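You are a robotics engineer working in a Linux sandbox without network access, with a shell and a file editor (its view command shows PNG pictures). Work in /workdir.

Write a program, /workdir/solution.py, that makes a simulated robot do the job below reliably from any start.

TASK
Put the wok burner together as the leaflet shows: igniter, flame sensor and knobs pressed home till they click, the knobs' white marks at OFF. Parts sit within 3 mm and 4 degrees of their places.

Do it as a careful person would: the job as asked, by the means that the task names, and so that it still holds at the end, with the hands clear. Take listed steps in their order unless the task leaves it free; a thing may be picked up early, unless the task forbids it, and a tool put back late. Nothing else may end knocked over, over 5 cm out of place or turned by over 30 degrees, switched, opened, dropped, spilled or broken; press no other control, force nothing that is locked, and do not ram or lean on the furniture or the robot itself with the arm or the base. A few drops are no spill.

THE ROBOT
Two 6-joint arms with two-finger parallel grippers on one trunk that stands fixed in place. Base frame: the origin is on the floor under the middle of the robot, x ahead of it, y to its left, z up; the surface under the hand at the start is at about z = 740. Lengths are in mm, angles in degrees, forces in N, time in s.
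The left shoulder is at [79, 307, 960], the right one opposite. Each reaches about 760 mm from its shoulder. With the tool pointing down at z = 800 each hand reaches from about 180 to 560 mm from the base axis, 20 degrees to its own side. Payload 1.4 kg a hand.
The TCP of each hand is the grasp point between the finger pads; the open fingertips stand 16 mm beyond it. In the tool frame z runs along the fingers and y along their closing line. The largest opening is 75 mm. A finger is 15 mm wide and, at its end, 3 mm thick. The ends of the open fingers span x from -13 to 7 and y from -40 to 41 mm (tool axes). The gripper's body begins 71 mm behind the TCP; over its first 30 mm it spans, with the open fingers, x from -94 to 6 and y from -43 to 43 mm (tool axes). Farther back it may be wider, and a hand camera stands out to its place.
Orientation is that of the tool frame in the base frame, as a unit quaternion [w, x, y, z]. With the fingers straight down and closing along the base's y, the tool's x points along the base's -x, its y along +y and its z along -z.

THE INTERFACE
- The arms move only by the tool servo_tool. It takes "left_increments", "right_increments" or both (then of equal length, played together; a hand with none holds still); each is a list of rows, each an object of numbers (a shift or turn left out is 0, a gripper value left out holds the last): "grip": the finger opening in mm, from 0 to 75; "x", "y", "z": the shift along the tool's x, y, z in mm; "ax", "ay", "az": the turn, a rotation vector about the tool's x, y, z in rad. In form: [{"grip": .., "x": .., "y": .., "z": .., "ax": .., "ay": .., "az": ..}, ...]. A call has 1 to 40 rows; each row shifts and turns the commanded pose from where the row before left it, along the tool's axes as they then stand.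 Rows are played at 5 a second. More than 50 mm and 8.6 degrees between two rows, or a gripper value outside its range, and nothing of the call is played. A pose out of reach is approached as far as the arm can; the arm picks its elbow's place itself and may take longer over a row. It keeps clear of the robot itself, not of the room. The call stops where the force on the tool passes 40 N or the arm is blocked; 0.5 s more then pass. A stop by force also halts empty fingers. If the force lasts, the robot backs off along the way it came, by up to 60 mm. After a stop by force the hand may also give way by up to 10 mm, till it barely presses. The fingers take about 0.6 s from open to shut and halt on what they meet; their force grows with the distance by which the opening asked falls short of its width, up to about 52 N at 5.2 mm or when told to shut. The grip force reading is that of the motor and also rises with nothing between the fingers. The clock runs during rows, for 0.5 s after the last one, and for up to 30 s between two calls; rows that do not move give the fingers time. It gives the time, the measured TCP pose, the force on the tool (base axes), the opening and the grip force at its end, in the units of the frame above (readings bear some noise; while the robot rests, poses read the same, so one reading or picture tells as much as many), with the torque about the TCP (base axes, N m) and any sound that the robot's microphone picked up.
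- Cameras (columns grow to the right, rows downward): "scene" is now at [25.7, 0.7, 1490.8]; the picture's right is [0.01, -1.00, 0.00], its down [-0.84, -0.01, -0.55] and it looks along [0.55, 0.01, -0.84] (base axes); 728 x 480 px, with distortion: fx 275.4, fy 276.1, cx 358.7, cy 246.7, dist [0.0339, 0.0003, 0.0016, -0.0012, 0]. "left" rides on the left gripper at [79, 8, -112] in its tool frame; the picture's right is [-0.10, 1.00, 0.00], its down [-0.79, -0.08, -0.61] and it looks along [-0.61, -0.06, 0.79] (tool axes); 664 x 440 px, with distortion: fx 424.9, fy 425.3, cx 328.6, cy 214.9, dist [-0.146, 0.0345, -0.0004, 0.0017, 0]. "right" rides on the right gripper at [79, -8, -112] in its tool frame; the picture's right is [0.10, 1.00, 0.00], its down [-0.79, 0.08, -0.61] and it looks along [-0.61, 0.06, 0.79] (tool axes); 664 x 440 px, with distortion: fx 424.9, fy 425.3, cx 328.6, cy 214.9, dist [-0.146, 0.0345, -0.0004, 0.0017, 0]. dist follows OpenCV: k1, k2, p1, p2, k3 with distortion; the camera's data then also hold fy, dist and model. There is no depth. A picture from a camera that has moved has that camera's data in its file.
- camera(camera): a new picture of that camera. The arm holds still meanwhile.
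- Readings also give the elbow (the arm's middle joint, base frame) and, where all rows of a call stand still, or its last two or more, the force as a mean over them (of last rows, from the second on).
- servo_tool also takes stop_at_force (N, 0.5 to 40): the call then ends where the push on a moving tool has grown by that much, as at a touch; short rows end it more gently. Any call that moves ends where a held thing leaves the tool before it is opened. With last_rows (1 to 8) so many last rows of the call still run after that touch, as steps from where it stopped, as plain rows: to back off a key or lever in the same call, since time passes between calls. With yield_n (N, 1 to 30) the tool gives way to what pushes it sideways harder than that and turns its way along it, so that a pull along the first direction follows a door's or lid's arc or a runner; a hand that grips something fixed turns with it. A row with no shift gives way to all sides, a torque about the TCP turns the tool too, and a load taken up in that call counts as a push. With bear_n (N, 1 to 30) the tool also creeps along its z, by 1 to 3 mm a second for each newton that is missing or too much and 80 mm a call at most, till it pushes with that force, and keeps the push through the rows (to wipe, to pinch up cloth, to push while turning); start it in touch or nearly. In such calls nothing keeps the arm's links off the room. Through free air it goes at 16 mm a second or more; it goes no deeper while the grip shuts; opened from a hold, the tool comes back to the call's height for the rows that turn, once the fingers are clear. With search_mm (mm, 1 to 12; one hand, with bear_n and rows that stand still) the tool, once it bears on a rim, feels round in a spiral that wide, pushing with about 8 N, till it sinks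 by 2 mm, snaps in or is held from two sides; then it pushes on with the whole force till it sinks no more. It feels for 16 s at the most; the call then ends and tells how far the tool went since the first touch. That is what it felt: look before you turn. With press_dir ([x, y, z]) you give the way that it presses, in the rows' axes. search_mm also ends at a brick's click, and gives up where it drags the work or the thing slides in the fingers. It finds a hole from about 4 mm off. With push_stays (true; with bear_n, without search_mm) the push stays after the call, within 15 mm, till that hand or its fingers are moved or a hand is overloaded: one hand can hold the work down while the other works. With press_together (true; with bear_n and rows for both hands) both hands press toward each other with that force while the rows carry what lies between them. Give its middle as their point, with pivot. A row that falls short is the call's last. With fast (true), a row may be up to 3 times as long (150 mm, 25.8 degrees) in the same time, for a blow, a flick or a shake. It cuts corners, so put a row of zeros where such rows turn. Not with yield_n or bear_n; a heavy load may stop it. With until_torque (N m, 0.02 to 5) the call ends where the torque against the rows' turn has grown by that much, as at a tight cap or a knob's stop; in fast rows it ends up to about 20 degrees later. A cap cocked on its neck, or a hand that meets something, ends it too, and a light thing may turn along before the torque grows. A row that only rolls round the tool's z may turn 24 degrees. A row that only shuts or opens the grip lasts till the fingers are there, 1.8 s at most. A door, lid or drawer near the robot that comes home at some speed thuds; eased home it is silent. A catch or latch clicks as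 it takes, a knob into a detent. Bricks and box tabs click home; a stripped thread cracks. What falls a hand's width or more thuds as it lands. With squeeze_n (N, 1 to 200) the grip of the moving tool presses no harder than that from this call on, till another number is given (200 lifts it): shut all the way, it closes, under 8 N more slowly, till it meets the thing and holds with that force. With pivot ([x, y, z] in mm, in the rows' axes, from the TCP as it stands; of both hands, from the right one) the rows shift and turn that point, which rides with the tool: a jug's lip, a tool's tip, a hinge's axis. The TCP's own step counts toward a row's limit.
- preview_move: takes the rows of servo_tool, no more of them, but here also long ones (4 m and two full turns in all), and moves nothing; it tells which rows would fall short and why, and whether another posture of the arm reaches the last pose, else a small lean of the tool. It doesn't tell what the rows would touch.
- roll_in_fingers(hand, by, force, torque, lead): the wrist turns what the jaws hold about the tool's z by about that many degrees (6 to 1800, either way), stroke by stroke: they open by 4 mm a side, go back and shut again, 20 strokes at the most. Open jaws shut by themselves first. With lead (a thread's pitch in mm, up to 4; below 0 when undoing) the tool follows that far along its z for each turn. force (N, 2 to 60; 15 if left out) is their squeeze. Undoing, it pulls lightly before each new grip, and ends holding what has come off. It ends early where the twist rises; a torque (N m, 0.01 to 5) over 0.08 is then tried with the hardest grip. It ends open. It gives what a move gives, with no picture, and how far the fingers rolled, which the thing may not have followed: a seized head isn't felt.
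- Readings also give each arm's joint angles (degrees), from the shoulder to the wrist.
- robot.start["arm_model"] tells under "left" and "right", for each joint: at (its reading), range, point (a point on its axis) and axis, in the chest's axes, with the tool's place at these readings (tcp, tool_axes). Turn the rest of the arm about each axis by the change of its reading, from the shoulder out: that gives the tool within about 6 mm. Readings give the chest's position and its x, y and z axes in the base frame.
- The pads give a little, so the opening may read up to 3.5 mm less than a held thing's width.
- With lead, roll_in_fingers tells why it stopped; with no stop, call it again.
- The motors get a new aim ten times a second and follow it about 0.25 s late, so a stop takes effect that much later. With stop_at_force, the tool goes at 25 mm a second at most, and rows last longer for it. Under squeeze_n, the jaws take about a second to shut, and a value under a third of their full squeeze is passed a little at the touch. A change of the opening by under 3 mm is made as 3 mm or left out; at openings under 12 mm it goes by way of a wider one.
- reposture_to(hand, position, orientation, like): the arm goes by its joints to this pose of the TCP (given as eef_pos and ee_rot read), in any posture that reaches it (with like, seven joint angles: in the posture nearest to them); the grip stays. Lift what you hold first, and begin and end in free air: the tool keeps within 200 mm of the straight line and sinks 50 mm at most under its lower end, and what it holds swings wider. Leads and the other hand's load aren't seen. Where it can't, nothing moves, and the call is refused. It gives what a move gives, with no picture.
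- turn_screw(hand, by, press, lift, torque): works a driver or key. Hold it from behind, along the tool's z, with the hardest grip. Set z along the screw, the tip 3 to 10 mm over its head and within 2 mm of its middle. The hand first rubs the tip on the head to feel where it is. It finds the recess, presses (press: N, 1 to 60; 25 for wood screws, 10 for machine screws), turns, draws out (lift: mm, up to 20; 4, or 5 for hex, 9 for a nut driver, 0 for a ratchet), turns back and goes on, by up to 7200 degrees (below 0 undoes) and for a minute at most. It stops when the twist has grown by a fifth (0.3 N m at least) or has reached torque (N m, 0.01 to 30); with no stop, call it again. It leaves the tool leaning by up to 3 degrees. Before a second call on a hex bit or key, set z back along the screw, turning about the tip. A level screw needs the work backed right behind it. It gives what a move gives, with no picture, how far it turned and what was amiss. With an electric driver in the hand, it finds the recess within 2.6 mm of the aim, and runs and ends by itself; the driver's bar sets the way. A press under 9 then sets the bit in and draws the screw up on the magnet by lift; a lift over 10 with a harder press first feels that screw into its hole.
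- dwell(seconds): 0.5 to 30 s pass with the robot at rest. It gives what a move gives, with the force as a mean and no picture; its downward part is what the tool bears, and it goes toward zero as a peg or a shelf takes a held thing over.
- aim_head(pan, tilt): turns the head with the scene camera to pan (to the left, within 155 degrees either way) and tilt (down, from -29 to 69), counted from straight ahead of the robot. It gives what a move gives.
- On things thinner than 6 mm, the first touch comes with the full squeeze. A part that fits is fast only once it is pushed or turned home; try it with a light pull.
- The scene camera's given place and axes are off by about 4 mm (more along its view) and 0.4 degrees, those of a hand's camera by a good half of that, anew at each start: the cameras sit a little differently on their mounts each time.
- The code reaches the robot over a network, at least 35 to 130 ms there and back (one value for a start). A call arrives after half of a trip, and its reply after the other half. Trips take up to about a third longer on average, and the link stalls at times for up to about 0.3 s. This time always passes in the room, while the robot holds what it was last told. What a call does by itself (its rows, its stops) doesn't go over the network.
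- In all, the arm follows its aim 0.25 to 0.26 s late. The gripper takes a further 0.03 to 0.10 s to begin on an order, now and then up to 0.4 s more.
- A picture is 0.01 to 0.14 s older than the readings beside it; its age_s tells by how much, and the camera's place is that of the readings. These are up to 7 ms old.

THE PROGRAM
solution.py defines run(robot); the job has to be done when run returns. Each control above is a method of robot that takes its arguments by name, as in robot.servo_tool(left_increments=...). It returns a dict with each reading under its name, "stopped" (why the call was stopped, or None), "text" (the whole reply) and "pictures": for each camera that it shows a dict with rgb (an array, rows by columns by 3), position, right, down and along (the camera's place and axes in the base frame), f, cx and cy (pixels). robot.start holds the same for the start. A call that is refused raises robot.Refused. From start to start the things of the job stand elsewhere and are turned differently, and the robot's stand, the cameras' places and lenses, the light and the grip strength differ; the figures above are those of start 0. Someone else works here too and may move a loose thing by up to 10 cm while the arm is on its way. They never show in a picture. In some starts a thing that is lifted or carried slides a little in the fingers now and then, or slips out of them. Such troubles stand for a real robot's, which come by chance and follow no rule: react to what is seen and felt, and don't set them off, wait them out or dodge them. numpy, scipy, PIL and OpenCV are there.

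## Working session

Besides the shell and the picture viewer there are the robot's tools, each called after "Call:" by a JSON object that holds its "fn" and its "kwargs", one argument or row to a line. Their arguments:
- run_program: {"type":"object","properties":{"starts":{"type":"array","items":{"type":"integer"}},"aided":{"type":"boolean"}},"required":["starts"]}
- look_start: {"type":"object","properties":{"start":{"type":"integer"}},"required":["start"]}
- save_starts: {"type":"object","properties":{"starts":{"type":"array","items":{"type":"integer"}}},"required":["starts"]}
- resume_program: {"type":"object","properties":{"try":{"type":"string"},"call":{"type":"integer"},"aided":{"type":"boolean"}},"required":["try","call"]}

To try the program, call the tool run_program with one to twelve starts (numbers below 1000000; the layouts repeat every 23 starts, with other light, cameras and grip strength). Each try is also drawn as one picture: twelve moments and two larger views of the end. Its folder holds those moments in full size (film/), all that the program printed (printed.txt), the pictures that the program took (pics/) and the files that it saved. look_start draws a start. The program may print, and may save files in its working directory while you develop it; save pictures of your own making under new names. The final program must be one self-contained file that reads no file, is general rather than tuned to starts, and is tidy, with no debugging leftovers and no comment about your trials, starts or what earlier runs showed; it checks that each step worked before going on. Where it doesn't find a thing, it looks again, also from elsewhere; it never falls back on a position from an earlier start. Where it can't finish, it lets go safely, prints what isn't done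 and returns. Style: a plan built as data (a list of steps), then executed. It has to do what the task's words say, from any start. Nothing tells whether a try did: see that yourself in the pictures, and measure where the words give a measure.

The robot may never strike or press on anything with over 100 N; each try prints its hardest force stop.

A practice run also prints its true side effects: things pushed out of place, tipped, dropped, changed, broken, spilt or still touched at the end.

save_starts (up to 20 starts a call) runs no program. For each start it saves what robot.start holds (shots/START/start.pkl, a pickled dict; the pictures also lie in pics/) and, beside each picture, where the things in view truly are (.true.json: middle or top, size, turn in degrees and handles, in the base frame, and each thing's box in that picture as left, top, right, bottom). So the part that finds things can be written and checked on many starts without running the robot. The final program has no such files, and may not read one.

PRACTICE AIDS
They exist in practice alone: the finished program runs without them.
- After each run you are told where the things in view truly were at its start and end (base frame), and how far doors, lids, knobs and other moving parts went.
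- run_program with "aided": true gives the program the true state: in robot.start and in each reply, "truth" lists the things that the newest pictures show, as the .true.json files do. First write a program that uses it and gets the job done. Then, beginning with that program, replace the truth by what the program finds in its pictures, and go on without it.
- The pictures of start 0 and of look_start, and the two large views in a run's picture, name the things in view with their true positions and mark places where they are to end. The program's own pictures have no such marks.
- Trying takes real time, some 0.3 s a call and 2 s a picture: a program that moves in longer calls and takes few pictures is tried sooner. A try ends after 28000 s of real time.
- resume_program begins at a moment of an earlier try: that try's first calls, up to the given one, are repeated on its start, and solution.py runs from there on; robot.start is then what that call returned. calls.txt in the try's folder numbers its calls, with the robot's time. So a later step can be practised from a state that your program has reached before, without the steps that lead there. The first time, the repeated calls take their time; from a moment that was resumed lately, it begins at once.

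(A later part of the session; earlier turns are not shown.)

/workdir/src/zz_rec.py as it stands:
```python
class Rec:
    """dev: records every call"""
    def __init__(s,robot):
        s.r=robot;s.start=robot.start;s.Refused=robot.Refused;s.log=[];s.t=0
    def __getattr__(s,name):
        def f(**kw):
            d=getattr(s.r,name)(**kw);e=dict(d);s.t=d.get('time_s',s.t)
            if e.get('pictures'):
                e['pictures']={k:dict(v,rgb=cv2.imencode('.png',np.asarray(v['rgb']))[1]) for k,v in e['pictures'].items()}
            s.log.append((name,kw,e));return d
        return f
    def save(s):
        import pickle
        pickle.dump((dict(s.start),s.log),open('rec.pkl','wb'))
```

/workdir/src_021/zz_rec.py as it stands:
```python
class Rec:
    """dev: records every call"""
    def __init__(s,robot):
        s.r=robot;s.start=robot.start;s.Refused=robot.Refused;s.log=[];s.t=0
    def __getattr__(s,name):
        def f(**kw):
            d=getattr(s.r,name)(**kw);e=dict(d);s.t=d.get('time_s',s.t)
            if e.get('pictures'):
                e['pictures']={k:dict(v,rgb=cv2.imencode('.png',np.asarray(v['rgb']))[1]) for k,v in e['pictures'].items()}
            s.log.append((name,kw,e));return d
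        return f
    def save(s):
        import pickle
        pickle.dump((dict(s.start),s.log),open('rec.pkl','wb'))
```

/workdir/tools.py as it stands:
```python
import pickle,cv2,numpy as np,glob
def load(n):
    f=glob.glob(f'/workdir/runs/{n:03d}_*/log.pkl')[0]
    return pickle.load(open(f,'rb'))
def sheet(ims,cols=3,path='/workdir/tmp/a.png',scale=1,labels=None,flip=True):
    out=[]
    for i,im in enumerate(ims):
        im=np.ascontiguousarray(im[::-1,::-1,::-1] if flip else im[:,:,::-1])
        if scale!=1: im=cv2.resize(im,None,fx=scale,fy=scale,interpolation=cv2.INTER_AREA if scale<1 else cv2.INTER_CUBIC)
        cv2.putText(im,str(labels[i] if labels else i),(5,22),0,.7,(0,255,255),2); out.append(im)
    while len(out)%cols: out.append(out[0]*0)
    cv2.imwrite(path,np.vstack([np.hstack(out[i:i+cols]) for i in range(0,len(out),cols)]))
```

```bash
cd /workdir && cat dev.py sh.sh mk.sh; cat runs/027_start70/printed.txt | tail -20; grep -n -i "support" runs/027_start70/log.txt | cut -c1-220 | head -80
```

```text
# ======== dev wrappers
import time, traceback
np.set_printoptions(suppress=True,linewidth=200,precision=1)
DEV={}
def nm(t): return t.kind.name[:3]+t.kind.name[-2:] if t.kind else 'base' if t.shape is BASE else 'tray' if t.shape is TRAY else 'hold'
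def off_txt(f): return '%s tilt %.1f yaw %.1f'%(f[:3,3].round(1),tilt_of(f),yaw_of(f))
def wrapm(cls,name,after=None,before=None):
    o=getattr(cls,name)
    def f(s,*a,**k):
        if before: before(s,*a,**k)
        r=o(s,*a,**k)
        if after: after(s,r,*a,**k)
        return r
    setattr(cls,name,f)
import builtins
def P(*a):
    if 'f' not in DEV: DEV['f']=sys.stdout if DEV.get('replay') else open('log.txt','w')
    builtins.print('%3d %4.0f'%(ncall(),DEV['rec'].t),*a,flush=True,file=DEV['f'])
def print(*a,**k): P('!!',*a);DEV.get('replay') or builtins.print(ncall(),*[str(x)[:110] for x in a],**k)
def tr():
    t=[t for t in DEV['rec'].log[-1][2].get('truth') or [] if 'base' not in t['name'] and 'tray' not in t['name']]
    if not t or 'part' not in DEV: return ''
    t=min(t,key=lambda t:np.linalg.norm(np.array(t['centre'])-apply(DEV['part'].frame(),DEV['part'].shape.middle)))
    return 'TRUE %s y%d t%d'%(np.array(t['centre'],int),t['yaw'],t['tilt'])
def _look(s,r,arm,*a,**k):
    if DEV.get("on_look"): DEV["on_look"](s,arm,r)
    if "QUIET" in globals(): return
    P('   look',arm.side[0],'f%.2f'%(arm.fingers.score or 0),' '.join('%s%.2f'%(nm(t),t.score) for t in s.things if t.score is not None))
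wrapm(Scene,'look',_look)
wrapm(Scene,'search',lambda s,r,pic,arm,things,*a:P('   found',[(nm(t),t.frame()[:3,3].round().tolist(),round(float(t.score),2)) for t in things if t in s.things]))
wrapm(Mover,'steer',lambda s,r,arm,tool,tol=0:P('   steer err',gap(arm.frame(),tool)*[1,1,1,57,57,57],'lag',gap(arm.reading,arm.aim)[:3]))
wrapm(Hands,'take',before=lambda s,p,h:P('TAKE',nm(p),p.frame()[:3,3].round(),h.arm.side,'w',h.grip.width,'lean %.0f'%(180-tilt_of(h.hold)),'last' if h.is_last else 'stop',h.site.local[:3,3].round(),'cost %.0f'%h.cost),
      after=lambda s,r,p,h:P('  held: opening %.1f'%h.arm.opening,'vs plan',off_txt(h.hold@p.local())))
wrapm(Hands,'check_load',lambda s,r,arm,**k:P('   load',arm.load.local()[:3,3],'open %.1f'%arm.opening,'off',off_txt(s.misplacement(arm.load,DEV['hop'].site))))
wrapm(Hands,'put',before=lambda s,p,h:DEV.update(hop=h,part=p),after=lambda s,r,p,h:P('  put ->',r,off_txt(s.misplacement(p,h.site))))
wrapm(Hands,'hand_over',before=lambda s,p,h:(DEV.update(hop=h.relay,part=p),P('HANDOVER to',h.arm.side,'lean %.0f'%(180-tilt_of(h.hold)),'at',off_txt(s.scene.site_frame(h.relay.site)),'cost %.0f'%h.cost)),after=lambda s,r,p,h:P('  handed: opening %.1f'%h.arm.opening,'vs plan',off_txt(h.hold@p.local())))
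_make_out=make_out
def make_out(views,kind,relief,spot):
    r=_make_out(views,kind,relief,spot);P('MADE OUT',kind.name,spot.round(),'%.2f'%r[0],r[1] is not None and off_txt(r[1]@pose(kind.shape.middle)),[(t['centre'],t['yaw'],t['tilt']) for t in DEV['rec'].log[-1][2].get('truth') or [] if np.linalg.norm(t['centre']-spot)<50 and 'tray' not in t['name']]);return r
wrapm(Planner,'tug',lambda s,r:(DEV.update(part=s.part),P('DRAG',nm(s.part),s.part.frame()[:3,3].round(),r.arm.side,r.grip,'tilt %.0f'%(180-tilt_of(s.part.frame()@r.hold)),(s.part.frame()@r.hold)[:3,:3].round(2).tolist())))
wrapm(Hands,'sink',before=lambda s,p,h,c:P('  sink',c))
wrapm(Hands,'release',lambda s,r,arm,*g:DEV.get('part') and DEV.get('hop') and P('  released',off_txt(s.misplacement(DEV['part'],DEV['hop'].site)),tr()))
wrapm(Hands,'slide_base',before=lambda s,g:(DEV.pop('part',0),P('SLIDE',off_txt(s.scene.base.frame()),'to',off_txt(g))),after=lambda s,r,g:P('  slid',off_txt(s.scene.base.frame())))
def _send(s,r,rows,aims=None):
    d=DEV['rec'].log[-1][2]
    if d.get('heard'): P('   HEARD',d['heard'])
    f=sys._getframe(3).f_code.co_name,sys._getframe(4).f_code.co_name
    if 'drag_base' in f+(sys._getframe(2).f_code.co_name,): P('    drag',*[(arm.reading[:3,3].round(),np.array(d[arm.side+'_wrist_force'])) for arm in rows],[(t['centre'],t['yaw'],t['tilt']) for t in d.get('truth') or [] if 'base' in t['name']])
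    if {'sink','press','draw_nearer'}&set(f) and 'steer' not in f and 'travel' not in f:
        for arm in rows: P('    ',f[1] if f[0]=='glide' else f[0],arm.side[0],'lag',gap(arm.reading,arm.aim)[:3],'F',np.array(d[arm.side+'_wrist_force']),'off' if arm.load else '',off_txt(DEV['job'].hands.misplacement(arm.load,DEV['hop'].site)) if arm.load else arm.reading[:3,3],tr())
import sys
wrapm(Mover,'send',_send)
wrapm(Hands,'drag_base',lambda s,r,g:P('  dragged',off_txt(s.scene.base.frame())))
wrapm(Job,'__init__',lambda s,r,robot:DEV.update(job=s))
import pickle,io,base64,zlib
def dumps(obj):
    G=globals();ids={}
    for n,v in list(G.items()):
        if isinstance(v,type) and n[0].isupper() and v.__module__==Job.__module__: ids[id(v)]=(n,)
        if n.isupper() and isinstance(v,(Shape,Kind,Grip)): ids[id(v)]=(n,)
        if n.isupper() and isinstance(v,Kind):
            ids[id(v.shape)]=(n,'shape')
            if v.stored: ids[id(v.stored)]=(n,'stored')
    for k,s in enumerate(SEATS): ids[id(s)]=('SEATS',k)
    ids[id(DEV['rec'])]=('robot',)
    class Pk(pickle.Pickler):
        def persistent_id(s,o): return ids.get(id(o))
    f=io.BytesIO();Pk(f).dump(obj);return zlib.compress(f.getvalue())
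def loads(b):
    G=globals()
    class U(pickle.Unpickler):
        def persistent_load(s,p):
            if p[0]=='robot': return DEV['rec']
            return G[p[0]] if len(p)==1 else G[p[0]][p[1]] if isinstance(p[1],int) else getattr(G[p[0]],p[1])
    return U(io.BytesIO(zlib.decompress(b))).load()
def ncall(): return len(DEV['rec'].log)+DEV.get('call0',0)
def keep(job,*a):
    open(DEV.get('dir','.')+'/job_%04d.pkl'%ncall(),'wb').write(dumps((job,ncall())))
wrapm(Job,'fit',before=keep);wrapm(Job,'put_base_back',before=keep)
_run=run
def run(robot):
    rec=DEV['rec']=robot if DEV.get('replay') else Rec(robot)
    try: _run(rec)
    except Exception: traceback.print_exc(file=sys.stdout)
    if not DEV.get('replay') and 'truth' in rec.start: rec.camera(camera='scene')
    P('END',[nm(p) for p,_ in DEV['job'].fitted])
    if not DEV.get('replay'): rec.save()
# sh.sh RUN START FROM TO [grep -v pattern]
awk -v a=$3 -v b=$4 '{n=$1+0; if(n>=a && n<=b) print}' runs/0$1_start$2/log.txt | grep -v -E "found \[\]|${5:-   look}" | sed -E 's/ +/ /g; s/\[ /[/g' | cut -c1-${W:-175}
cat src/[a-y]_*.py src/zz_rec.py dev.py > solution.py; python -m pyflakes solution.py 2>/dev/null | head; python -c "exec(open('solution.py').read())"
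447 Trying to fit the pan support: it does not go in.
537 Trying to fit the pan support: the fingers did not close on it squarely.
546 Trying to fit the pan support: it is not where it was.
922 Trying to fit the pan support: no hand can take it.
1336 Trying to fit the pan support: no hand can take it.
1345 Trying to fit the pan support: no hand can take it.
1354 Trying to fit the pan support: no hand can take it.
1409 Not done: fit the pan support, fit the pan support, fit the knob, fit the knob
338:447  755 !! Trying to fit the pan support: it does not go in.
393:537  898 !! Trying to fit the pan support: the fingers did not close on it squarely.
398:546  916 !! Trying to fit the pan support: it is not where it was.
403:556  946 MADE OUT pan support [233. 109. 845.] 0.34 [239.5 107.8 784.8] tilt 5.1 yaw 91.5 []
407:564  982 MADE OUT pan support [183. -45. 794.] 0.43 [225.8  -1.5 776.1] tilt 153.3 yaw 86.8 []
411:571 1020 MADE OUT pan support [233. 119. 776.] 0.35 [207.2 149.8 771.4] tilt 139.2 yaw -72.1 []
416:580 1060 MADE OUT pan support [157. -37. 768.] 0.48 [215.1 -43.6 800. ] tilt 90.2 yaw -0.6 []
420:587 1098 MADE OUT pan support [260. 146. 798.] 0.38 [282.6 165.2 838.1] tilt 148.3 yaw 173.3 []
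424:593 1130 MADE OUT pan support [240.  30. 780.] 0.49 [213.1  83.9 779.5] tilt 169.3 yaw 86.8 []
429:602 1178 MADE OUT pan support [321. -81. 855.] 0.26 [344.7 -49.  829.9] tilt 105.6 yaw 38.3 []
433:608 1209 MADE OUT pan support [449. -79. 844.] 0.26 [450.4 -34.3 852.4] tilt 98.0 yaw -92.0 [([474.0, -57.0, 843.0], -48.0, 0), ([415.0, -68.0, 831.0], -62.0, 0)]
437:614 1240 MADE OUT pan support [186. -75. 766.] 0.49 [237.9 -50.3 755.8] tilt 144.3 yaw 80.0 []
442:623 1283 MADE OUT pan support [276. 202. 786.] 0.48 [270.9 176.8 846.7] tilt 87.7 yaw -94.2 []
446:629 1309 MADE OUT pan support [181. 191. 753.] 0.54 [213.  214.4 771.3] tilt 153.5 yaw -87.8 []
451:638 1355 MADE OUT pan support [257.  -5. 816.] 0.46 [216.7 -54.1 847.4] tilt 131.5 yaw -101.2 []
455:644 1388 MADE OUT pan support [292. -93. 834.] 0.43 [322.4 -72.8 845.6] tilt 172.2 yaw -89.5 []
459:650 1424 MADE OUT pan support [402. -82. 854.] 0.25 [ 395.5 -139.2  810.8] tilt 16.4 yaw -0.2 [([415.0, -68.0, 831.0], -62.0, 0)]
464:659 1473 MADE OUT pan support [353.  91. 841.] 0.35 [348.1  71.2 834.6] tilt 96.0 yaw 120.7 []
469:668 1522 MADE OUT pan support [227. -22. 772.] 0.40 [210.9 -64.  835.5] tilt 127.5 yaw -86.2 []
474:677 1574 MADE OUT pan support [411. 188. 769.] 0.28 [369.  173.4 841.5] tilt 140.0 yaw -2.3 []
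479:685 1619 MADE OUT pan support [323. 163. 842.] 0.35 [292.3 156.3 821.7] tilt 61.5 yaw 33.6 []
484:695 1672 MADE OUT pan support [356.  37. 851.] 0.31 [347.5  77.2 849.3] tilt 88.3 yaw -5.8 [([391.0, 41.0, 849.0], 149.0, 15)]
488:701 1704 MADE OUT pan support [291. 116. 845.] 0.36 [349.1  90.5 835.2] tilt 111.1 yaw -42.5 []
492:708 1742 MADE OUT pan support [369. -82. 844.] 0.28 [309.3 -50.3 843.2] tilt 75.6 yaw 78.1 [([415.0, -68.0, 831.0], -62.0, 0)]
497:716 1786 MADE OUT pan support [ 621. -272.  777.] 0.44 [ 643.4 -303.8  752.9] tilt 77.4 yaw 92.6 [([648.0, -298.0, 755.0], -134.0, 0)]
501:722 1818 MADE OUT pan support [369.  -5. 853.] 0.23 [358.6  44.7 862.1] tilt 48.5 yaw 30.2 [([418.0, 4.0, 854.0], -135.0, 0)]
506:731 1864 MADE OUT pan support [210. 158. 775.] 0.53 [204.3 186.2 779.3] tilt 81.3 yaw 36.3 []
510:737 1889 MADE OUT pan support [208. 233. 774.] 0.37 [239.1 182.5 779.8] tilt 157.4 yaw -101.4 []
516:747 1941 MADE OUT pan support [437. 118. 844.] 0.24 [419.5 153.1 815.4] tilt 41.8 yaw 164.1 [([421.0, 76.0, 831.0], -78.0, 0)]
522:758 1999 MADE OUT pan support [ 497. -100.  852.] 0.29 [ 506.7 -134.2  787.8] tilt 24.2 yaw -4.3 [([474.0, -57.0, 843.0], -48.0, 0)]
527:767 2047 MADE OUT pan support [509. 168. 786.] 0.21 [470.3 165.1 835. ] tilt 149.6 yaw 0.2 []
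531:773 2078 MADE OUT pan support [482. 175. 851.] 0.20 [503.7 188.4 791.9] tilt 160.4 yaw 179.1 []
536:781 2114 MADE OUT pan support [456. 468. 774.] 0.26 [505.8 475.7 783.4] tilt 171.1 yaw -178.5 []
542:792 2161 MADE OUT pan support [ 218. -229.  766.] 0.33 [ 213.3 -176.2  784.9] tilt 35.8 yaw -86.6 []
546:798 2186 MADE OUT pan support [ 223. -318.  780.] 0.48 [ 221.4 -273.1  780.9] tilt 159.0 yaw 161.3 []
550:804 2211 MADE OUT pan support [ 206. -396.  777.] 0.46 [ 240.8 -456.4  755.7] tilt 37.8 yaw -74.6 []
555:812 2252 MADE OUT pan support [ 231. -116.  836.] 0.38 [ 223.8 -144.2  785.8] tilt 52.3 yaw -62.8 []
560:821 2298 MADE OUT pan support [401. 465. 778.] 0.24 [450.6 473.7 782.4] tilt 171.7 yaw -178.5 []
565:829 2338 MADE OUT pan support [511. 470. 781.] 0.34 [491.9 497.7 750.6] tilt 79.5 yaw 179.4 []
570:838 2385 MADE OUT pan support [ 619. -239.  790.] 0.24 [ 636.7 -284.7  762.8] tilt 67.4 yaw 54.3 []
574:844 2418 MADE OUT pan support [ 686. -252.  752.] 0.27 [ 648.2 -248.3  741.5] tilt 77.5 yaw -91.5 []
579:853 2459 MADE OUT pan support [830. 205. 773.] 0.62 [848.9 177.4 784.9] tilt 165.5 yaw 171.2 []
583:859 2479 MADE OUT pan support [917. 173. 745.] 0.54 [963.3 200.8 764.6] tilt 110.0 yaw -118.2 []
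588:868 2526 MADE OUT pan support [ 654. -531.  788.] 0.35 [ 699.4 -545.1  775. ] tilt 177.3 yaw -177.7 []
592:874 2561 MADE OUT pan support [ 544. -536.  774.] 0.62 [ 569.9 -554.8  772.5] tilt 170.8 yaw 3.7 []
596:880 2590 MADE OUT pan support [ 725. -525.  752.] 0.49 [ 725.3 -545.2  779.3] tilt 85.1 yaw 7.2 []
601:888 2633 MADE OUT pan support [ 576. -529.  788.] 0.54 [ 570.3 -555.6  770.1] tilt 171.6 yaw 3.2 []
605:894 2664 MADE OUT pan support [ 741. -522.  786.] 0.39 [ 697.7 -543.8  779.8] tilt 88.2 yaw -46.2 []
609:900 2690 MADE OUT pan support [ 818. -533.  773.] 0.47 [ 767.5 -532.8  777. ] tilt 159.4 yaw -171.8 []
614:908 2725 MADE OUT pan support [ 866. -185.  778.] 0.65 [ 877.6 -156.1  765.7] tilt 19.8 yaw 2.3 []
618:914 2745 MADE OUT pan support [ 926. -158.  744.] 0.66 [ 906.5 -143.1  777.4] tilt 90.2 yaw 139.2 []
623:922 2786 MADE OUT pan support [ 456. -458.  777.] 0.15 [ 482.  -440.5  782.9] tilt 166.8 yaw -177.6 []
624:922 2786 !! Trying to fit the pan support: no hand can take it.
629:931 2823 MADE OUT pan support [ 958. -273.  781.] 0.39 [1003.  -305.9  794.5] tilt 149.2 yaw 131.5 []
633:937 2845 MADE OUT pan support [887.  12. 771.] 0.44 [874.    1.3 763.3] tilt 56.8 yaw -119.2 []
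638:946 2885 MADE OUT pan support [808.  88. 778.] 0.57 [851.5 128.  774.5] tilt 49.1 yaw -34.9 []
642:952 2903 MADE OUT pan support [1018.   60.  738.] 0.49 [1063.8   66.6  769.8] tilt 83.4 yaw -18.9 []
647:961 2940 MADE OUT pan support [1054. -347.  781.] 0.59 [1013.6 -392.6  765.1] tilt 98.8 yaw -152.3 []
651:967 2960 MADE OUT pan support [ 997. -238.  753.] 0.50 [ 976.6 -270.   764.3] tilt 105.9 yaw 134.3 []
655:973 2980 MADE OUT pan support [ 987. -329.  775.] 0.70 [ 981.4 -263.5  762.4] tilt 105.5 yaw 43.2 []
660:981 3010 MADE OUT pan support [1128. -288.  776.] 0.44 [1067.3 -340.2  764.2] tilt 113.8 yaw -85.8 []
665:990 3048 MADE OUT pan support [949.  27. 746.] 0.73 [983.5  18.  771.1] tilt 107.0 yaw -18.5 []
669:997 3077 MADE OUT pan support [ 838. -256.  780.] 0.44 [ 858.9 -260.8  784.8] tilt 156.6 yaw 3.9 []
673:1003 3100 MADE OUT pan support [821. -21. 771.] 0.74 [841.5   1.8 792.5] tilt 144.2 yaw -6.4 []
678:1011 3130 MADE OUT pan support [ 936. -157.  745.] 0.73 [ 913.4 -141.6  780.6] tilt 155.9 yaw -146.2 []
682:1017 3157 MADE OUT pan support [ 621. -287.  784.] 0.45 [ 604.8 -298.3  776.2] tilt 148.1 yaw 99.0 [([648.0, -298.0, 755.0], -134.0, 0)]
686:1023 3179 MADE OUT pan support [ 912. -113.  785.] 0.50 [ 878.5 -142.4  753.1] tilt 42.7 yaw 161.6 []
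691:1031 3215 MADE OUT pan support [ 596. -259.  806.] 0.40 [ 634.5 -261.9  756.2] tilt 55.7 yaw 154.5 []
696:1039 3255 MADE OUT pan support [422. -50. 861.] 0.07 [405.2 -49.2 848.5] tilt 96.0 yaw -69.7 [([415.0, -68.0, 831.0], -62.0, 0)]
700:1045 3288 MADE OUT pan support [ 485. -119.  849.] 0.16 [ 527.7 -136.4  782.9] tilt 151.4 yaw 179.7 []
705:1053 3321 MADE OUT pan support [ 801. -525.  777.] 0.65 [ 746.9 -544.2  759.6] tilt 61.2 yaw 26.8 []
709:1059 3350 MADE OUT pan support [ 607. -541.  773.] 0.43 [ 669.1 -530.1  770.4] tilt 150.7 yaw -179.7 []
713:1065 3372 MADE OUT pan support [ 839. -527.  777.] 0.69 [ 843.7 -529.4  767.9] tilt 27.9 yaw 7.8 []
718:1074 3417 MADE OUT pan support [440. 101. 855.] 0.23 [390.8  76.7 863.3] tilt 77.8 yaw -131.0 [([421.0, 76.0, 831.0], -78.0, 0)]
723:1083 3462 MADE OUT pan support [388. -73. 837.] 0.32 [339.8 -29.2 847.2] tilt 117.9 yaw -142.4 [([415.0, -68.0, 831.0], -62.0, 0)]
727:1089 3493 MADE OUT pan support [464. -77. 864.] 0.10 [473.1 -83.9 847.6] tilt 5.7 yaw 80.9 [([474.0, -57.0, 843.0], -48.0, 0)]
731:1095 3524 MADE OUT pan support [ 523. -188.  787.] 0.19 [ 560.9 -147.3  782.6] tilt 174.2 yaw -178.4 []
736:1104 3571 MADE OUT pan support [517. 170. 784.] 0.41 [487.2 183.5 783.1] tilt 159.4 yaw -170.8 []
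740:1110 3604 MADE OUT pan support [480. 177. 851.] 0.33 [486.3 180.  756.2] tilt 67.2 yaw 174.2 []
745:1120 3656 MADE OUT pan support [354.  38. 848.] 0.51 [389.8  68.3 852.3] tilt 95.6 yaw 58.2 [([391.0, 41.0, 849.0], 149.0, 15)]
```

```bash
cd /workdir && W=200 bash sh.sh 27 70 370 550 "   look|steer" | head -120
```

```text
371 638 load [20. 0.5 52.5] open 11.6 off [-6.3 -0.3 55.8] tilt 4.7 yaw 0.1
374 642 load [20.1 0.4 52.4] open 11.6 off [-5.1 2.1 26.4] tilt 5.7 yaw 0.1
377 644 sink [1 -1 0]
378 646 sink r lag [2. -0.9 -2.7] F [0.8 0. 1.6] off [-2.5 2.4 17.7] tilt 5.6 yaw 0.2 TRUE [477 -59 859] y-48 t4
379 648 sink r lag [-6.3 -8.5 -6.8] F [-5.6 -2.6 -1.1] off [-3.7 -13.4 17.1] tilt 4.2 yaw -0.1 TRUE [467 -68 859] y-48 t1
380 651 sink r lag [7.8 -3. -2.6] F [-3.9 -1. -0.8] off [14.3 -7.8 17.8] tilt 3.1 yaw -0.9 TRUE [481 -77 859] y-49 t3
381 654 sink r lag [0.9 2.4 -15.8] F [-4. -2.9 2.7] off [12.9 -7.2 17.7] tilt 1.5 yaw -0.7 TRUE [480 -75 858] y-49 t6
382 656 sink r lag [-1. 5.6 -14.5] F [6.4 2.7 4.7] off [10.5 -0. 17.1] tilt 1.7 yaw -0.7 TRUE [484 -68 857] y-49 t6
383 656 load [20.3 0.3 52.2] open 11.6 off [10.2 0. 17.7] tilt 1.8 yaw -0.6
386 665 load [19.9 0.5 52.4] open 11.6 off [-7.3 -0.3 66.1] tilt 4.7 yaw -0.0
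390 670 load [19.8 0.5 52.5] open 11.6 off [-4.5 1.9 25.1] tilt 5.7 yaw 0.0
394 673 sink [1 -1 0]
395 674 sink r lag [2.3 -0.9 -3.1] F [-0.3 0.9 0.3] off [-4.1 2.4 18.5] tilt 5.7 yaw 0.3 TRUE [485 -371 794] y-92 t4
396 678 sink r lag [-17.5 1.1 -8.1] F [4.1 -0.1 -1.8] off [-3.9 -6.5 17.7] tilt 4.7 yaw 0.6 TRUE [478 -371 793] y-91 t2
397 680 sink r lag [4.2 -10.7 -3.1] F [0.9 1.7 0. ] off [5.8 -6.9 18. ] tilt 3.7 yaw -0.1 TRUE [476 -379 793] y-92 t2
398 683 sink r lag [0.9 -0. -16.1] F [-2.6 -0.2 8. ] off [8.1 -3.8 16.9] tilt 1.2 yaw 0.3 TRUE [480 -380 791] y-91 t4
399 685 sink r lag [4.8 3.5 -15.4] F [2.5 -0.7 6.6] off [6.2 -0.1 17.4] tilt 0.9 yaw 0.5 TRUE [483 -379 791] y-91 t4
400 685 load [19.6 0.4 52.6] open 11.6 off [6.7 -0.3 17.5] tilt 0.9 yaw 0.2
403 690 load [19.8 0.4 52.5] open 11.6 off [-8.4 -6.3 66.7] tilt 6.1 yaw -0.3
407 694 load [19.6 0.4 52.6] open 11.6 off [-3.7 -2.4 24.6] tilt 5.6 yaw -0.3
411 698 sink [1 1 0]
412 700 sink r lag [1.6 -0.7 -5.1] F [1.7 -0.7 2.2] off [-3.8 -2.3 17.8] tilt 5.3 yaw 0.1 TRUE [484 -370 794] y-91 t4
413 702 sink r lag [5.3 -0.5 2.5] F [-1.7 -0.8 -2. ] off [-2.5 25.4 15.7] tilt 3.8 yaw -0.3 TRUE [509 -372 792] y-92 t1
414 705 sink r lag [-3.8 -5.5 4. ] F [-0.6 0.3 -1.2] off [11.8 16.3 11.9] tilt 1.2 yaw -0.8 TRUE [502 -384 787] y-92 t2
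415 707 sink r lag [-4.5 2.6 1.2] F [2.2 -1.8 -0.7] off [10.6 17.5 2.5] tilt 3.3 yaw -1.0 TRUE [501 -383 776] y-93 t5
416 710 sink r lag [-11.7 7. -1.3] F [4.8 -2.5 -0.9] off [9.5 16.3 2.6] tilt 3.4 yaw -0.8 TRUE [501 -382 776] y-92 t5
417 710 load [20. 0.1 52.4] open 11.6 off [9. 16.5 3. ] tilt 3.1 yaw -0.7
420 714 load [19.8 0.5 52.5] open 11.6 off [-7.7 -2.3 60.9] tilt 4.7 yaw 0.3
423 718 load [19.7 0.5 52.5] open 11.6 off [-4.8 1. 25.7] tilt 5.7 yaw 0.1
425 720 sink [1 -1 0]
426 721 sink r lag [2.4 -2.2 -4.4] F [-1.1 1.3 0.2] off [-3.7 2. 18.2] tilt 5.7 yaw 0.3 TRUE [484 -371 794] y-91 t4
427 724 sink r lag [-21.4 -0.5 -9.9] F [2. 0.2 2.2] off [-3.4 -2.5 18.1] tilt 5.2 yaw 0.4 TRUE [482 -371 794] y-91 t3
428 727 sink r lag [1.5 -10.1 -4. ] F [-3.9 2.8 1.9] off [8.8 -4.1 17.6] tilt 3.9 yaw -0.7 TRUE [479 -381 793] y-92 t3
429 729 sink r lag [-0.1 0.5 -17.3] F [-2.5 -0.5 5.9] off [11.1 -3.3 16.6] tilt 1.3 yaw -0.3 TRUE [481 -382 791] y-92 t4
430 732 sink r lag [5.2 4.1 -16.5] F [2.6 -1. 5.8] off [9.6 -0.9 16.9] tilt 1.3 yaw 0.1 TRUE [482 -382 791] y-91 t4
431 732 load [19.9 0.5 52.4] open 11.6 off [9.8 -1. 17.1] tilt 1.0 yaw -0.1
434 736 load [20.1 0.5 52.3] open 11.6 off [-8.7 -4.9 64. ] tilt 6.1 yaw 0.1
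436 739 load [20.2 0.5 52.2] open 11.6 off [-4.6 -2.4 27.4] tilt 5.8 yaw -0.2
437 740 sink [1 1 0]
438 742 sink r lag [0.8 -2.5 -6.1] F [2.8 0.2 3.2] off [-4.3 -2.4 17.3] tilt 5.6 yaw -0.1 TRUE [484 -370 794] y-91 t5
439 744 sink r lag [22.7 -5.5 2.6] F [4.9 -1.4 -0.7] off [-5.4 3.2 13.4] tilt 5.1 yaw 0.3 TRUE [487 -369 789] y-91 t4
440 747 sink r lag [7. -20.9 2.5] F [-2.1 3.3 -1. ] off [-3.8 1.6 11.5] tilt 5.3 yaw 0.0 TRUE [487 -369 788] y-91 t4
441 749 sink r lag [8.6 -10.6 -0.1] F [1.4 0.1 2. ] off [-2.8 1.4 1.7] tilt 1.8 yaw 0.0 TRUE [485 -368 777] y-91 t1
442 749 load [20.3 -0.4 52.2] open 11.6 off [-3.6 0.8 1.3] tilt 1.9 yaw -0.0
442 749 put -> None [-3.6 0.8 1.3] tilt 1.9 yaw -0.0
447 755 released [-5.6 0.1 2. ] tilt 2.4 yaw 0.3 TRUE [485 -368 777] y-91 t0
447 755 !! Trying to fit the pan support: it does not go in.
448 760 TAKE panrt [495. -373. 746.] right w 12 lean 15 last [74. 104. 70.] cost 11
462 781 held: opening 11.9 vs plan [-0.5 -1.1 1.1] tilt 0.2 yaw -0.0
465 790 load [1. 1. 57.] open 11.9 off [0.9 -1.7 64.7] tilt 4.5 yaw -0.1
468 794 load [1.3 0.9 56.9] open 11.9 off [3.5 1.9 26.6] tilt 6.0 yaw -0.1
473 798 sink [-1 -1 0]
474 800 sink r lag [3.6 -0.9 -0.1] F [2.1 2. 0.3] off [3.9 3.1 17.7] tilt 5.7 yaw -0.3 TRUE [476 -57 858] y-48 t6
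475 802 sink r lag [-6.6 -13.3 -3.3] F [2. 1.7 1.1] off [4.7 -3.8 16.6] tilt 5.0 yaw -0.6 TRUE [473 -60 857] y-49 t6
476 805 sink r lag [-4.6 4.6 -1.1] F [3.9 0.3 -0.9] off [-1.9 -1.1 11.9] tilt 4.4 yaw 0.0 TRUE [471 -57 852] y-48 t5
477 807 sink r lag [0.5 -1.3 1.2] F [-2.1 -2.1 -2.5] off [-1.3 -1.3 1.2] tilt 0.5 yaw 0.3 TRUE [473 -57 843] y-48 t1
478 807 load [1.3 0.9 56.8] open 11.9 off [0.2 -1. 2. ] tilt 0.6 yaw -0.2
478 807 put -> None [0.2 -1. 2. ] tilt 0.6 yaw -0.2
483 812 released [0.1 -0.6 2. ] tilt 0.5 yaw -1.0 TRUE [474 -57 843] y-48 t0
483 812 TAKE panrt [417. -259. 744.] right w 12 lean 10 last [-74. -44. 70.] cost 11
495 830 held: opening 11.6 vs plan [-0.6 -0.3 -0.3] tilt 0.4 yaw -0.0
499 843 load [-4.4 -0.9 78.9] open 11.6 off [5.7 1.4 32.3] tilt 7.9 yaw 0.6
503 847 load [-5. -0.7 80.7] open 11.6 off [-2.3 -3.8 25.3] tilt 5.4 yaw -0.9
505 849 sink [1 1 0]
506 850 sink r lag [2.6 1.4 4.3] F [4.4 6.3 -0.8] off [-4.8 0.4 8.8] tilt 5.4 yaw -0.1 TRUE [358 61 887] y131 t18
507 853 sink r lag [0.9 1.1 5.6] F [0.9 1.3 -2.9] off [-7.5 30.4 3.2] tilt 5.2 yaw 1.3 TRUE [343 45 882] y133 t18
508 856 sink r lag [1.1 2.4 3.5] F [-1. -2.3 -3.1] off [17.3 10.6 9.5] tilt 1.9 yaw 1.6 TRUE [341 70 887] y133 t15
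509 858 sink r lag [2.1 1.3 2.2] F [0.4 1.1 -2.1] off [7.7 9.5 -2.4] tilt 1.7 yaw 1.2 TRUE [352 65 875] y133 t13
510 861 sink r lag [2. 3. 6.4] F [-5. -6.9 -3.5] off [-0.3 2.2 -6. ] tilt 0.6 yaw 0.3 TRUE [363 62 872] y132 t14
511 861 load [-5.3 0.1 81.4] open 11.6 off [-2.8 1. -7. ] tilt 0.3 yaw -0.0
511 861 put -> None [-2.8 1. -7. ] tilt 0.3 yaw -0.0
516 866 released [-3. 4. -9.6] tilt 3.2 yaw 4.2 TRUE [391 41 849] y146 t16
516 866 TAKE panrt [342. 85. 801.] left w 12 lean 15 last [-74. -44. 70.] cost 6
537 898 released [-5.4 3. -14.1] tilt 3.0 yaw 2.7 TRUE [391 41 849] y149 t15
537 898 !! Trying to fit the pan support: the fingers did not close on it squarely.
538 903 TAKE panrt [345. 84. 797.] left w 12 lean 10 last [-74. -44. 70.] cost 8
546 916 released [-5.5 3. -14.1] tilt 2.9 yaw 2.7 TRUE [391 41 849] y149 t15
546 916 !! Trying to fit the pan support: it is not where it was.
```

```bash
cd /workdir && cat rp.py ov.py ev.py; python ev.py 27 70 | tail -20; W=200 bash sh.sh 27 70 483 547 "XXXX" | head -70
```

```text
# exact replay: python rp.py RUN START FROM UPTO -> tmp/ov/CALL.png overlays, tmp/st/CALL.pkl states (before each look)
# begins at the last job pickle at or before FROM; NEW=1 uses the current solution.py
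import sys,glob,os,pickle,shutil,io
import off
from off import Replay
run_,start,frm,upto=map(int,sys.argv[1:5])
d=glob.glob(f'/workdir/runs/{run_:03d}_start{start}')[0]
src=open('/workdir/solution.py' if os.environ.get('NEW') else d+'/solution.py').read()
exec(compile(src,'sol','exec'))
for p in ('tmp/ov','tmp/st'): shutil.rmtree(p,ignore_errors=True);os.makedirs(p)
class Rp(Replay):
    t=0
    def __init__(s,*a):
        super().__init__(*a);s.full=s.log;s.log=[];s.Refused=KeyError
    def __getattr__(s,name):
        def f(**kw):
            if ncall()>=upto or len(s.log)>=len(s.full): sys.stdout.flush();os._exit(0)
            n,k,e=s.full[len(s.log)]
            assert n==name,(n,name,len(s.log))
            s.log.append((n,k,e));s.last=off.unpack(e);s.t=e.get('time_s',s.t);return s.last
        return f
r=Rp(run_,start);DEV['replay']=True;DEV['dir']='tmp/st'
def before(s,arm,gripping=False,**k):
    if ncall()+1>=frm: open(f'tmp/st/{ncall()+1:04d}.pkl','wb').write(dumps((s,arm,gripping,r.full[len(r.log)][2])))
wrapm(Scene,'look',before=before)
def on_look(s,arm,pic):
    if ncall()>=frm: cv2.imwrite(f'tmp/ov/{ncall():04d}.png',off.overlay(s,arm,pic,2)[:,:,::-1])
DEV['on_look']=on_look
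jobs=[f for f in sorted(glob.glob(d+'/job_*.pkl')) if int(f[-8:-4])<=frm]
if jobs:
    DEV['rec']=r;job,n=loads(open(jobs[-1],'rb').read());DEV['job']=job
    c0=loads(base64.b64decode(STATE))[1] if 'STATE' in globals() else 0
    DEV['call0']=c0;r.log=r.full[:n-c0]
    for step in build_plan(job)[2+len(job.fitted):]: execute(*([job,step] if execute.__code__.co_argcount==2 else [step]))
else: run(r)
# python ov.py COLS SCALE [crop x0,y0,x1,y1] calls...
import sys,cv2,numpy as np
from tools import sheet
cols,scale=int(sys.argv[1]),float(sys.argv[2]);a=sys.argv[3:];crop=None
if ',' in a[0]: crop=list(map(int,a.pop(0).split(',')))
ims=[cv2.imread(f'/workdir/tmp/ov/{int(n):04d}.png')[:,:,::-1] for n in a]
if crop: ims=[i[crop[1]:crop[3],crop[0]:crop[2]] for i in ims]
sheet(ims,cols,flip=False,scale=scale,labels=a)
# python ev.py RUN [START]: slips, stops, short rows; and where a slipped thing is next seen
import off,sys,glob,numpy as np,pickle
for f in sorted(glob.glob('/workdir/runs/%03d_start%s/rec.pkl'%(int(sys.argv[1]),sys.argv[2] if len(sys.argv)>2 else '*'))):
    s,log=pickle.load(open(f,'rb'))[:2];print(f.split('/')[-2],len(log));prev=None;short=[]
    for i,(n,k,e) in enumerate(log,1):
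        if 'left_eef_pos' not in e: continue
        if 'out of reach' in e['text']: short.append(i)
        if e.get('heard') and 'snap' not in str(e['heard']): print('  ',i,'heard',e['heard'])
        if e.get('stopped'):
            sd='left' if 'left' in ''.join(k) else 'right';print('  ',i,e['stopped'][:62],'from',np.array(prev[sd+'_eef_pos'],int),'to',np.array(e[sd+'_eef_pos'],int),end=' ')
            p=np.array(prev[sd+'_eef_pos']);held=[t for _,_,d in log[max(i-4,0):i-1] for t in d.get('truth') or [] if 'base' not in t['name'] and 'tray' not in t['name']]
            if held and 'held thing' in e['stopped']:
                h=min(held[::-1],key=lambda t:np.linalg.norm(t['centre']-p));print(h['name'],h['centre'],end=' ->')
                old=[t['centre'] for _,_,d in log[:i-1] for t in d.get('truth') or [] if t['name']==h['name']];out=[]
                for _,_,d in log[i-1:i+25]:
                    for t in d.get('truth') or []:
                        if t['name']==h['name'] and (t['centre'] not in old) and len(out)<3: old.append(t['centre']);out.append((t['centre'],t['yaw'],t['tilt']))
                print(out,end='')
            print()
        if n=='servo_tool': prev=e
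    if short: print('   short',short)
027_start70 1410
   short [568, 575, 577, 584, 611, 620, 622, 626, 628, 728, 730, 734, 736, 789, 791, 795, 797, 801, 803, 932, 1206, 1208, 1212, 1214, 1244, 1246, 1250, 1252, 1256, 1258, 1271, 1295, 1297, 1319, 1321, 1325, 1327, 1331, 1333]
483 812 look r f0.59 tray0.63 base0.86 flaor0.65 panrt0.89 panrt0.88 panrt0.64 innap0.46 outng0.62 innwn0.74
483 812 released [0.1 -0.6 2. ] tilt 0.5 yaw -1.0 TRUE [474 -57 843] y-48 t0
483 812 TAKE panrt [417. -259. 744.] right w 12 lean 10 last [-74. -44. 70.] cost 11
486 821 look r f0.89 tray0.93 panrt0.97 panrt0.95 knoob0.96
487 824 steer err [-1.1 -0.9 0.4 -0.3 0.3 0.1] lag [-0. -1.5 -4.9]
488 824 look r f0.94 tray0.87 panrt0.96 panrt0.93 knoob0.72
493 829 steer err [-0. -0.1 0.4 0. -0.4 -0.2] lag [3.2 -1.3 1.2]
495 830 look r f0.94 tray0.86 panrt0.94 knoob0.78
495 830 held: opening 11.6 vs plan [-0.6 -0.3 -0.3] tilt 0.4 yaw -0.0
499 843 look r f0.94 tray0.76 base0.71 igner0.90 panrt0.43 panrt0.81 outwn0.63 burdy0.71
499 843 load [-4.4 -0.9 78.9] open 11.6 off [5.7 1.4 32.3] tilt 7.9 yaw 0.6
502 847 steer err [0.2 -1.1 -1.4 -0.4 0.1 0.4] lag [2.6 0.8 3.1]
503 847 look r f0.94 tray0.86 tray0.85 base0.71 igner0.86 panrt0.32 panrt0.92 outwn0.78 burdy0.76 outng0.91
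503 847 load [-5. -0.7 80.7] open 11.6 off [-2.3 -3.8 25.3] tilt 5.4 yaw -0.9
505 849 steer err [-0.4 0.5 0.3 0. 0.1 -0. ] lag [1.4 1.7 2.7]
505 849 sink [1 1 0]
506 850 sink r lag [2.6 1.4 4.3] F [4.4 6.3 -0.8] off [-4.8 0.4 8.8] tilt 5.4 yaw -0.1 TRUE [358 61 887] y131 t18
507 853 sink r lag [0.9 1.1 5.6] F [0.9 1.3 -2.9] off [-7.5 30.4 3.2] tilt 5.2 yaw 1.3 TRUE [343 45 882] y133 t18
508 856 sink r lag [1.1 2.4 3.5] F [-1. -2.3 -3.1] off [17.3 10.6 9.5] tilt 1.9 yaw 1.6 TRUE [341 70 887] y133 t15
509 858 sink r lag [2.1 1.3 2.2] F [0.4 1.1 -2.1] off [7.7 9.5 -2.4] tilt 1.7 yaw 1.2 TRUE [352 65 875] y133 t13
510 861 sink r lag [2. 3. 6.4] F [-5. -6.9 -3.5] off [-0.3 2.2 -6. ] tilt 0.6 yaw 0.3 TRUE [363 62 872] y132 t14
511 861 look r f0.94 tray0.62 base0.80 igner0.85 panrt0.26
511 861 load [-5.3 0.1 81.4] open 11.6 off [-2.8 1. -7. ] tilt 0.3 yaw -0.0
511 861 put -> None [-2.8 1. -7. ] tilt 0.3 yaw -0.0
516 866 look r f0.63 tray0.49 tray0.91 base0.71 igner0.85 flaor0.68 panrt0.61 panrt0.93 innap0.33 outwn0.84 burdy0.79 outng0.76 innwn0.58
516 866 released [-3. 4. -9.6] tilt 3.2 yaw 4.2 TRUE [391 41 849] y146 t16
516 866 TAKE panrt [342. 85. 801.] left w 12 lean 15 last [-74. -44. 70.] cost 6
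520 880 look l f0.80 tray0.87 tray0.91 base0.73 igner0.90 panrt0.53 panrt0.93 innap0.28 outng0.62 innwn0.82
521 884 steer err [0.6 1.5 -0.1 0.1 -0. 0.5] lag [-0.5 -0.4 -0. ]
522 884 look l f0.73 tray0.86 base0.69 igner0.63 panrt0.35 innap0.10 outng0.25
531 892 steer err [0.4 0. 0.8 -0.1 -0. 0.1] lag [-0.7 -1.7 2.6]
537 898 look l f0.76 tray0.86 tray0.89 base0.70 igner0.85 panrt0.38 panrt0.90 innap0.11 outng0.43
537 898 released [-5.4 3. -14.1] tilt 3.0 yaw 2.7 TRUE [391 41 849] y149 t15
537 898 !! Trying to fit the pan support: the fingers did not close on it squarely.
538 903 TAKE panrt [345. 84. 797.] left w 12 lean 10 last [-74. -44. 70.] cost 8
541 911 look l f0.82 tray0.44 tray0.81 base0.82 igner0.83 panrt0.15 panrt0.85 innap0.45 outng0.03 innwn0.25
546 916 look l f0.75 tray0.93 base0.79 innap0.48 outwn0.57 burdy0.57 outng0.31 innwn0.33
546 916 released [-5.5 3. -14.1] tilt 2.9 yaw 2.7 TRUE [391 41 849] y149 t15
546 916 !! Trying to fit the pan support: it is not where it was.
```

```bash
cd /workdir && time python rp.py 27 70 495 547 > tmp/o.txt; ls tmp/ov; python ov.py 2 0.6 495 499 503 511 516 520
```

```text
0495.png
0499.png
0503.png
0511.png
0516.png
0520.png
0522.png
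0537.png
0541.png
0546.png
real	0m13.886s
user	0m17.531s
sys	0m0.247s
```

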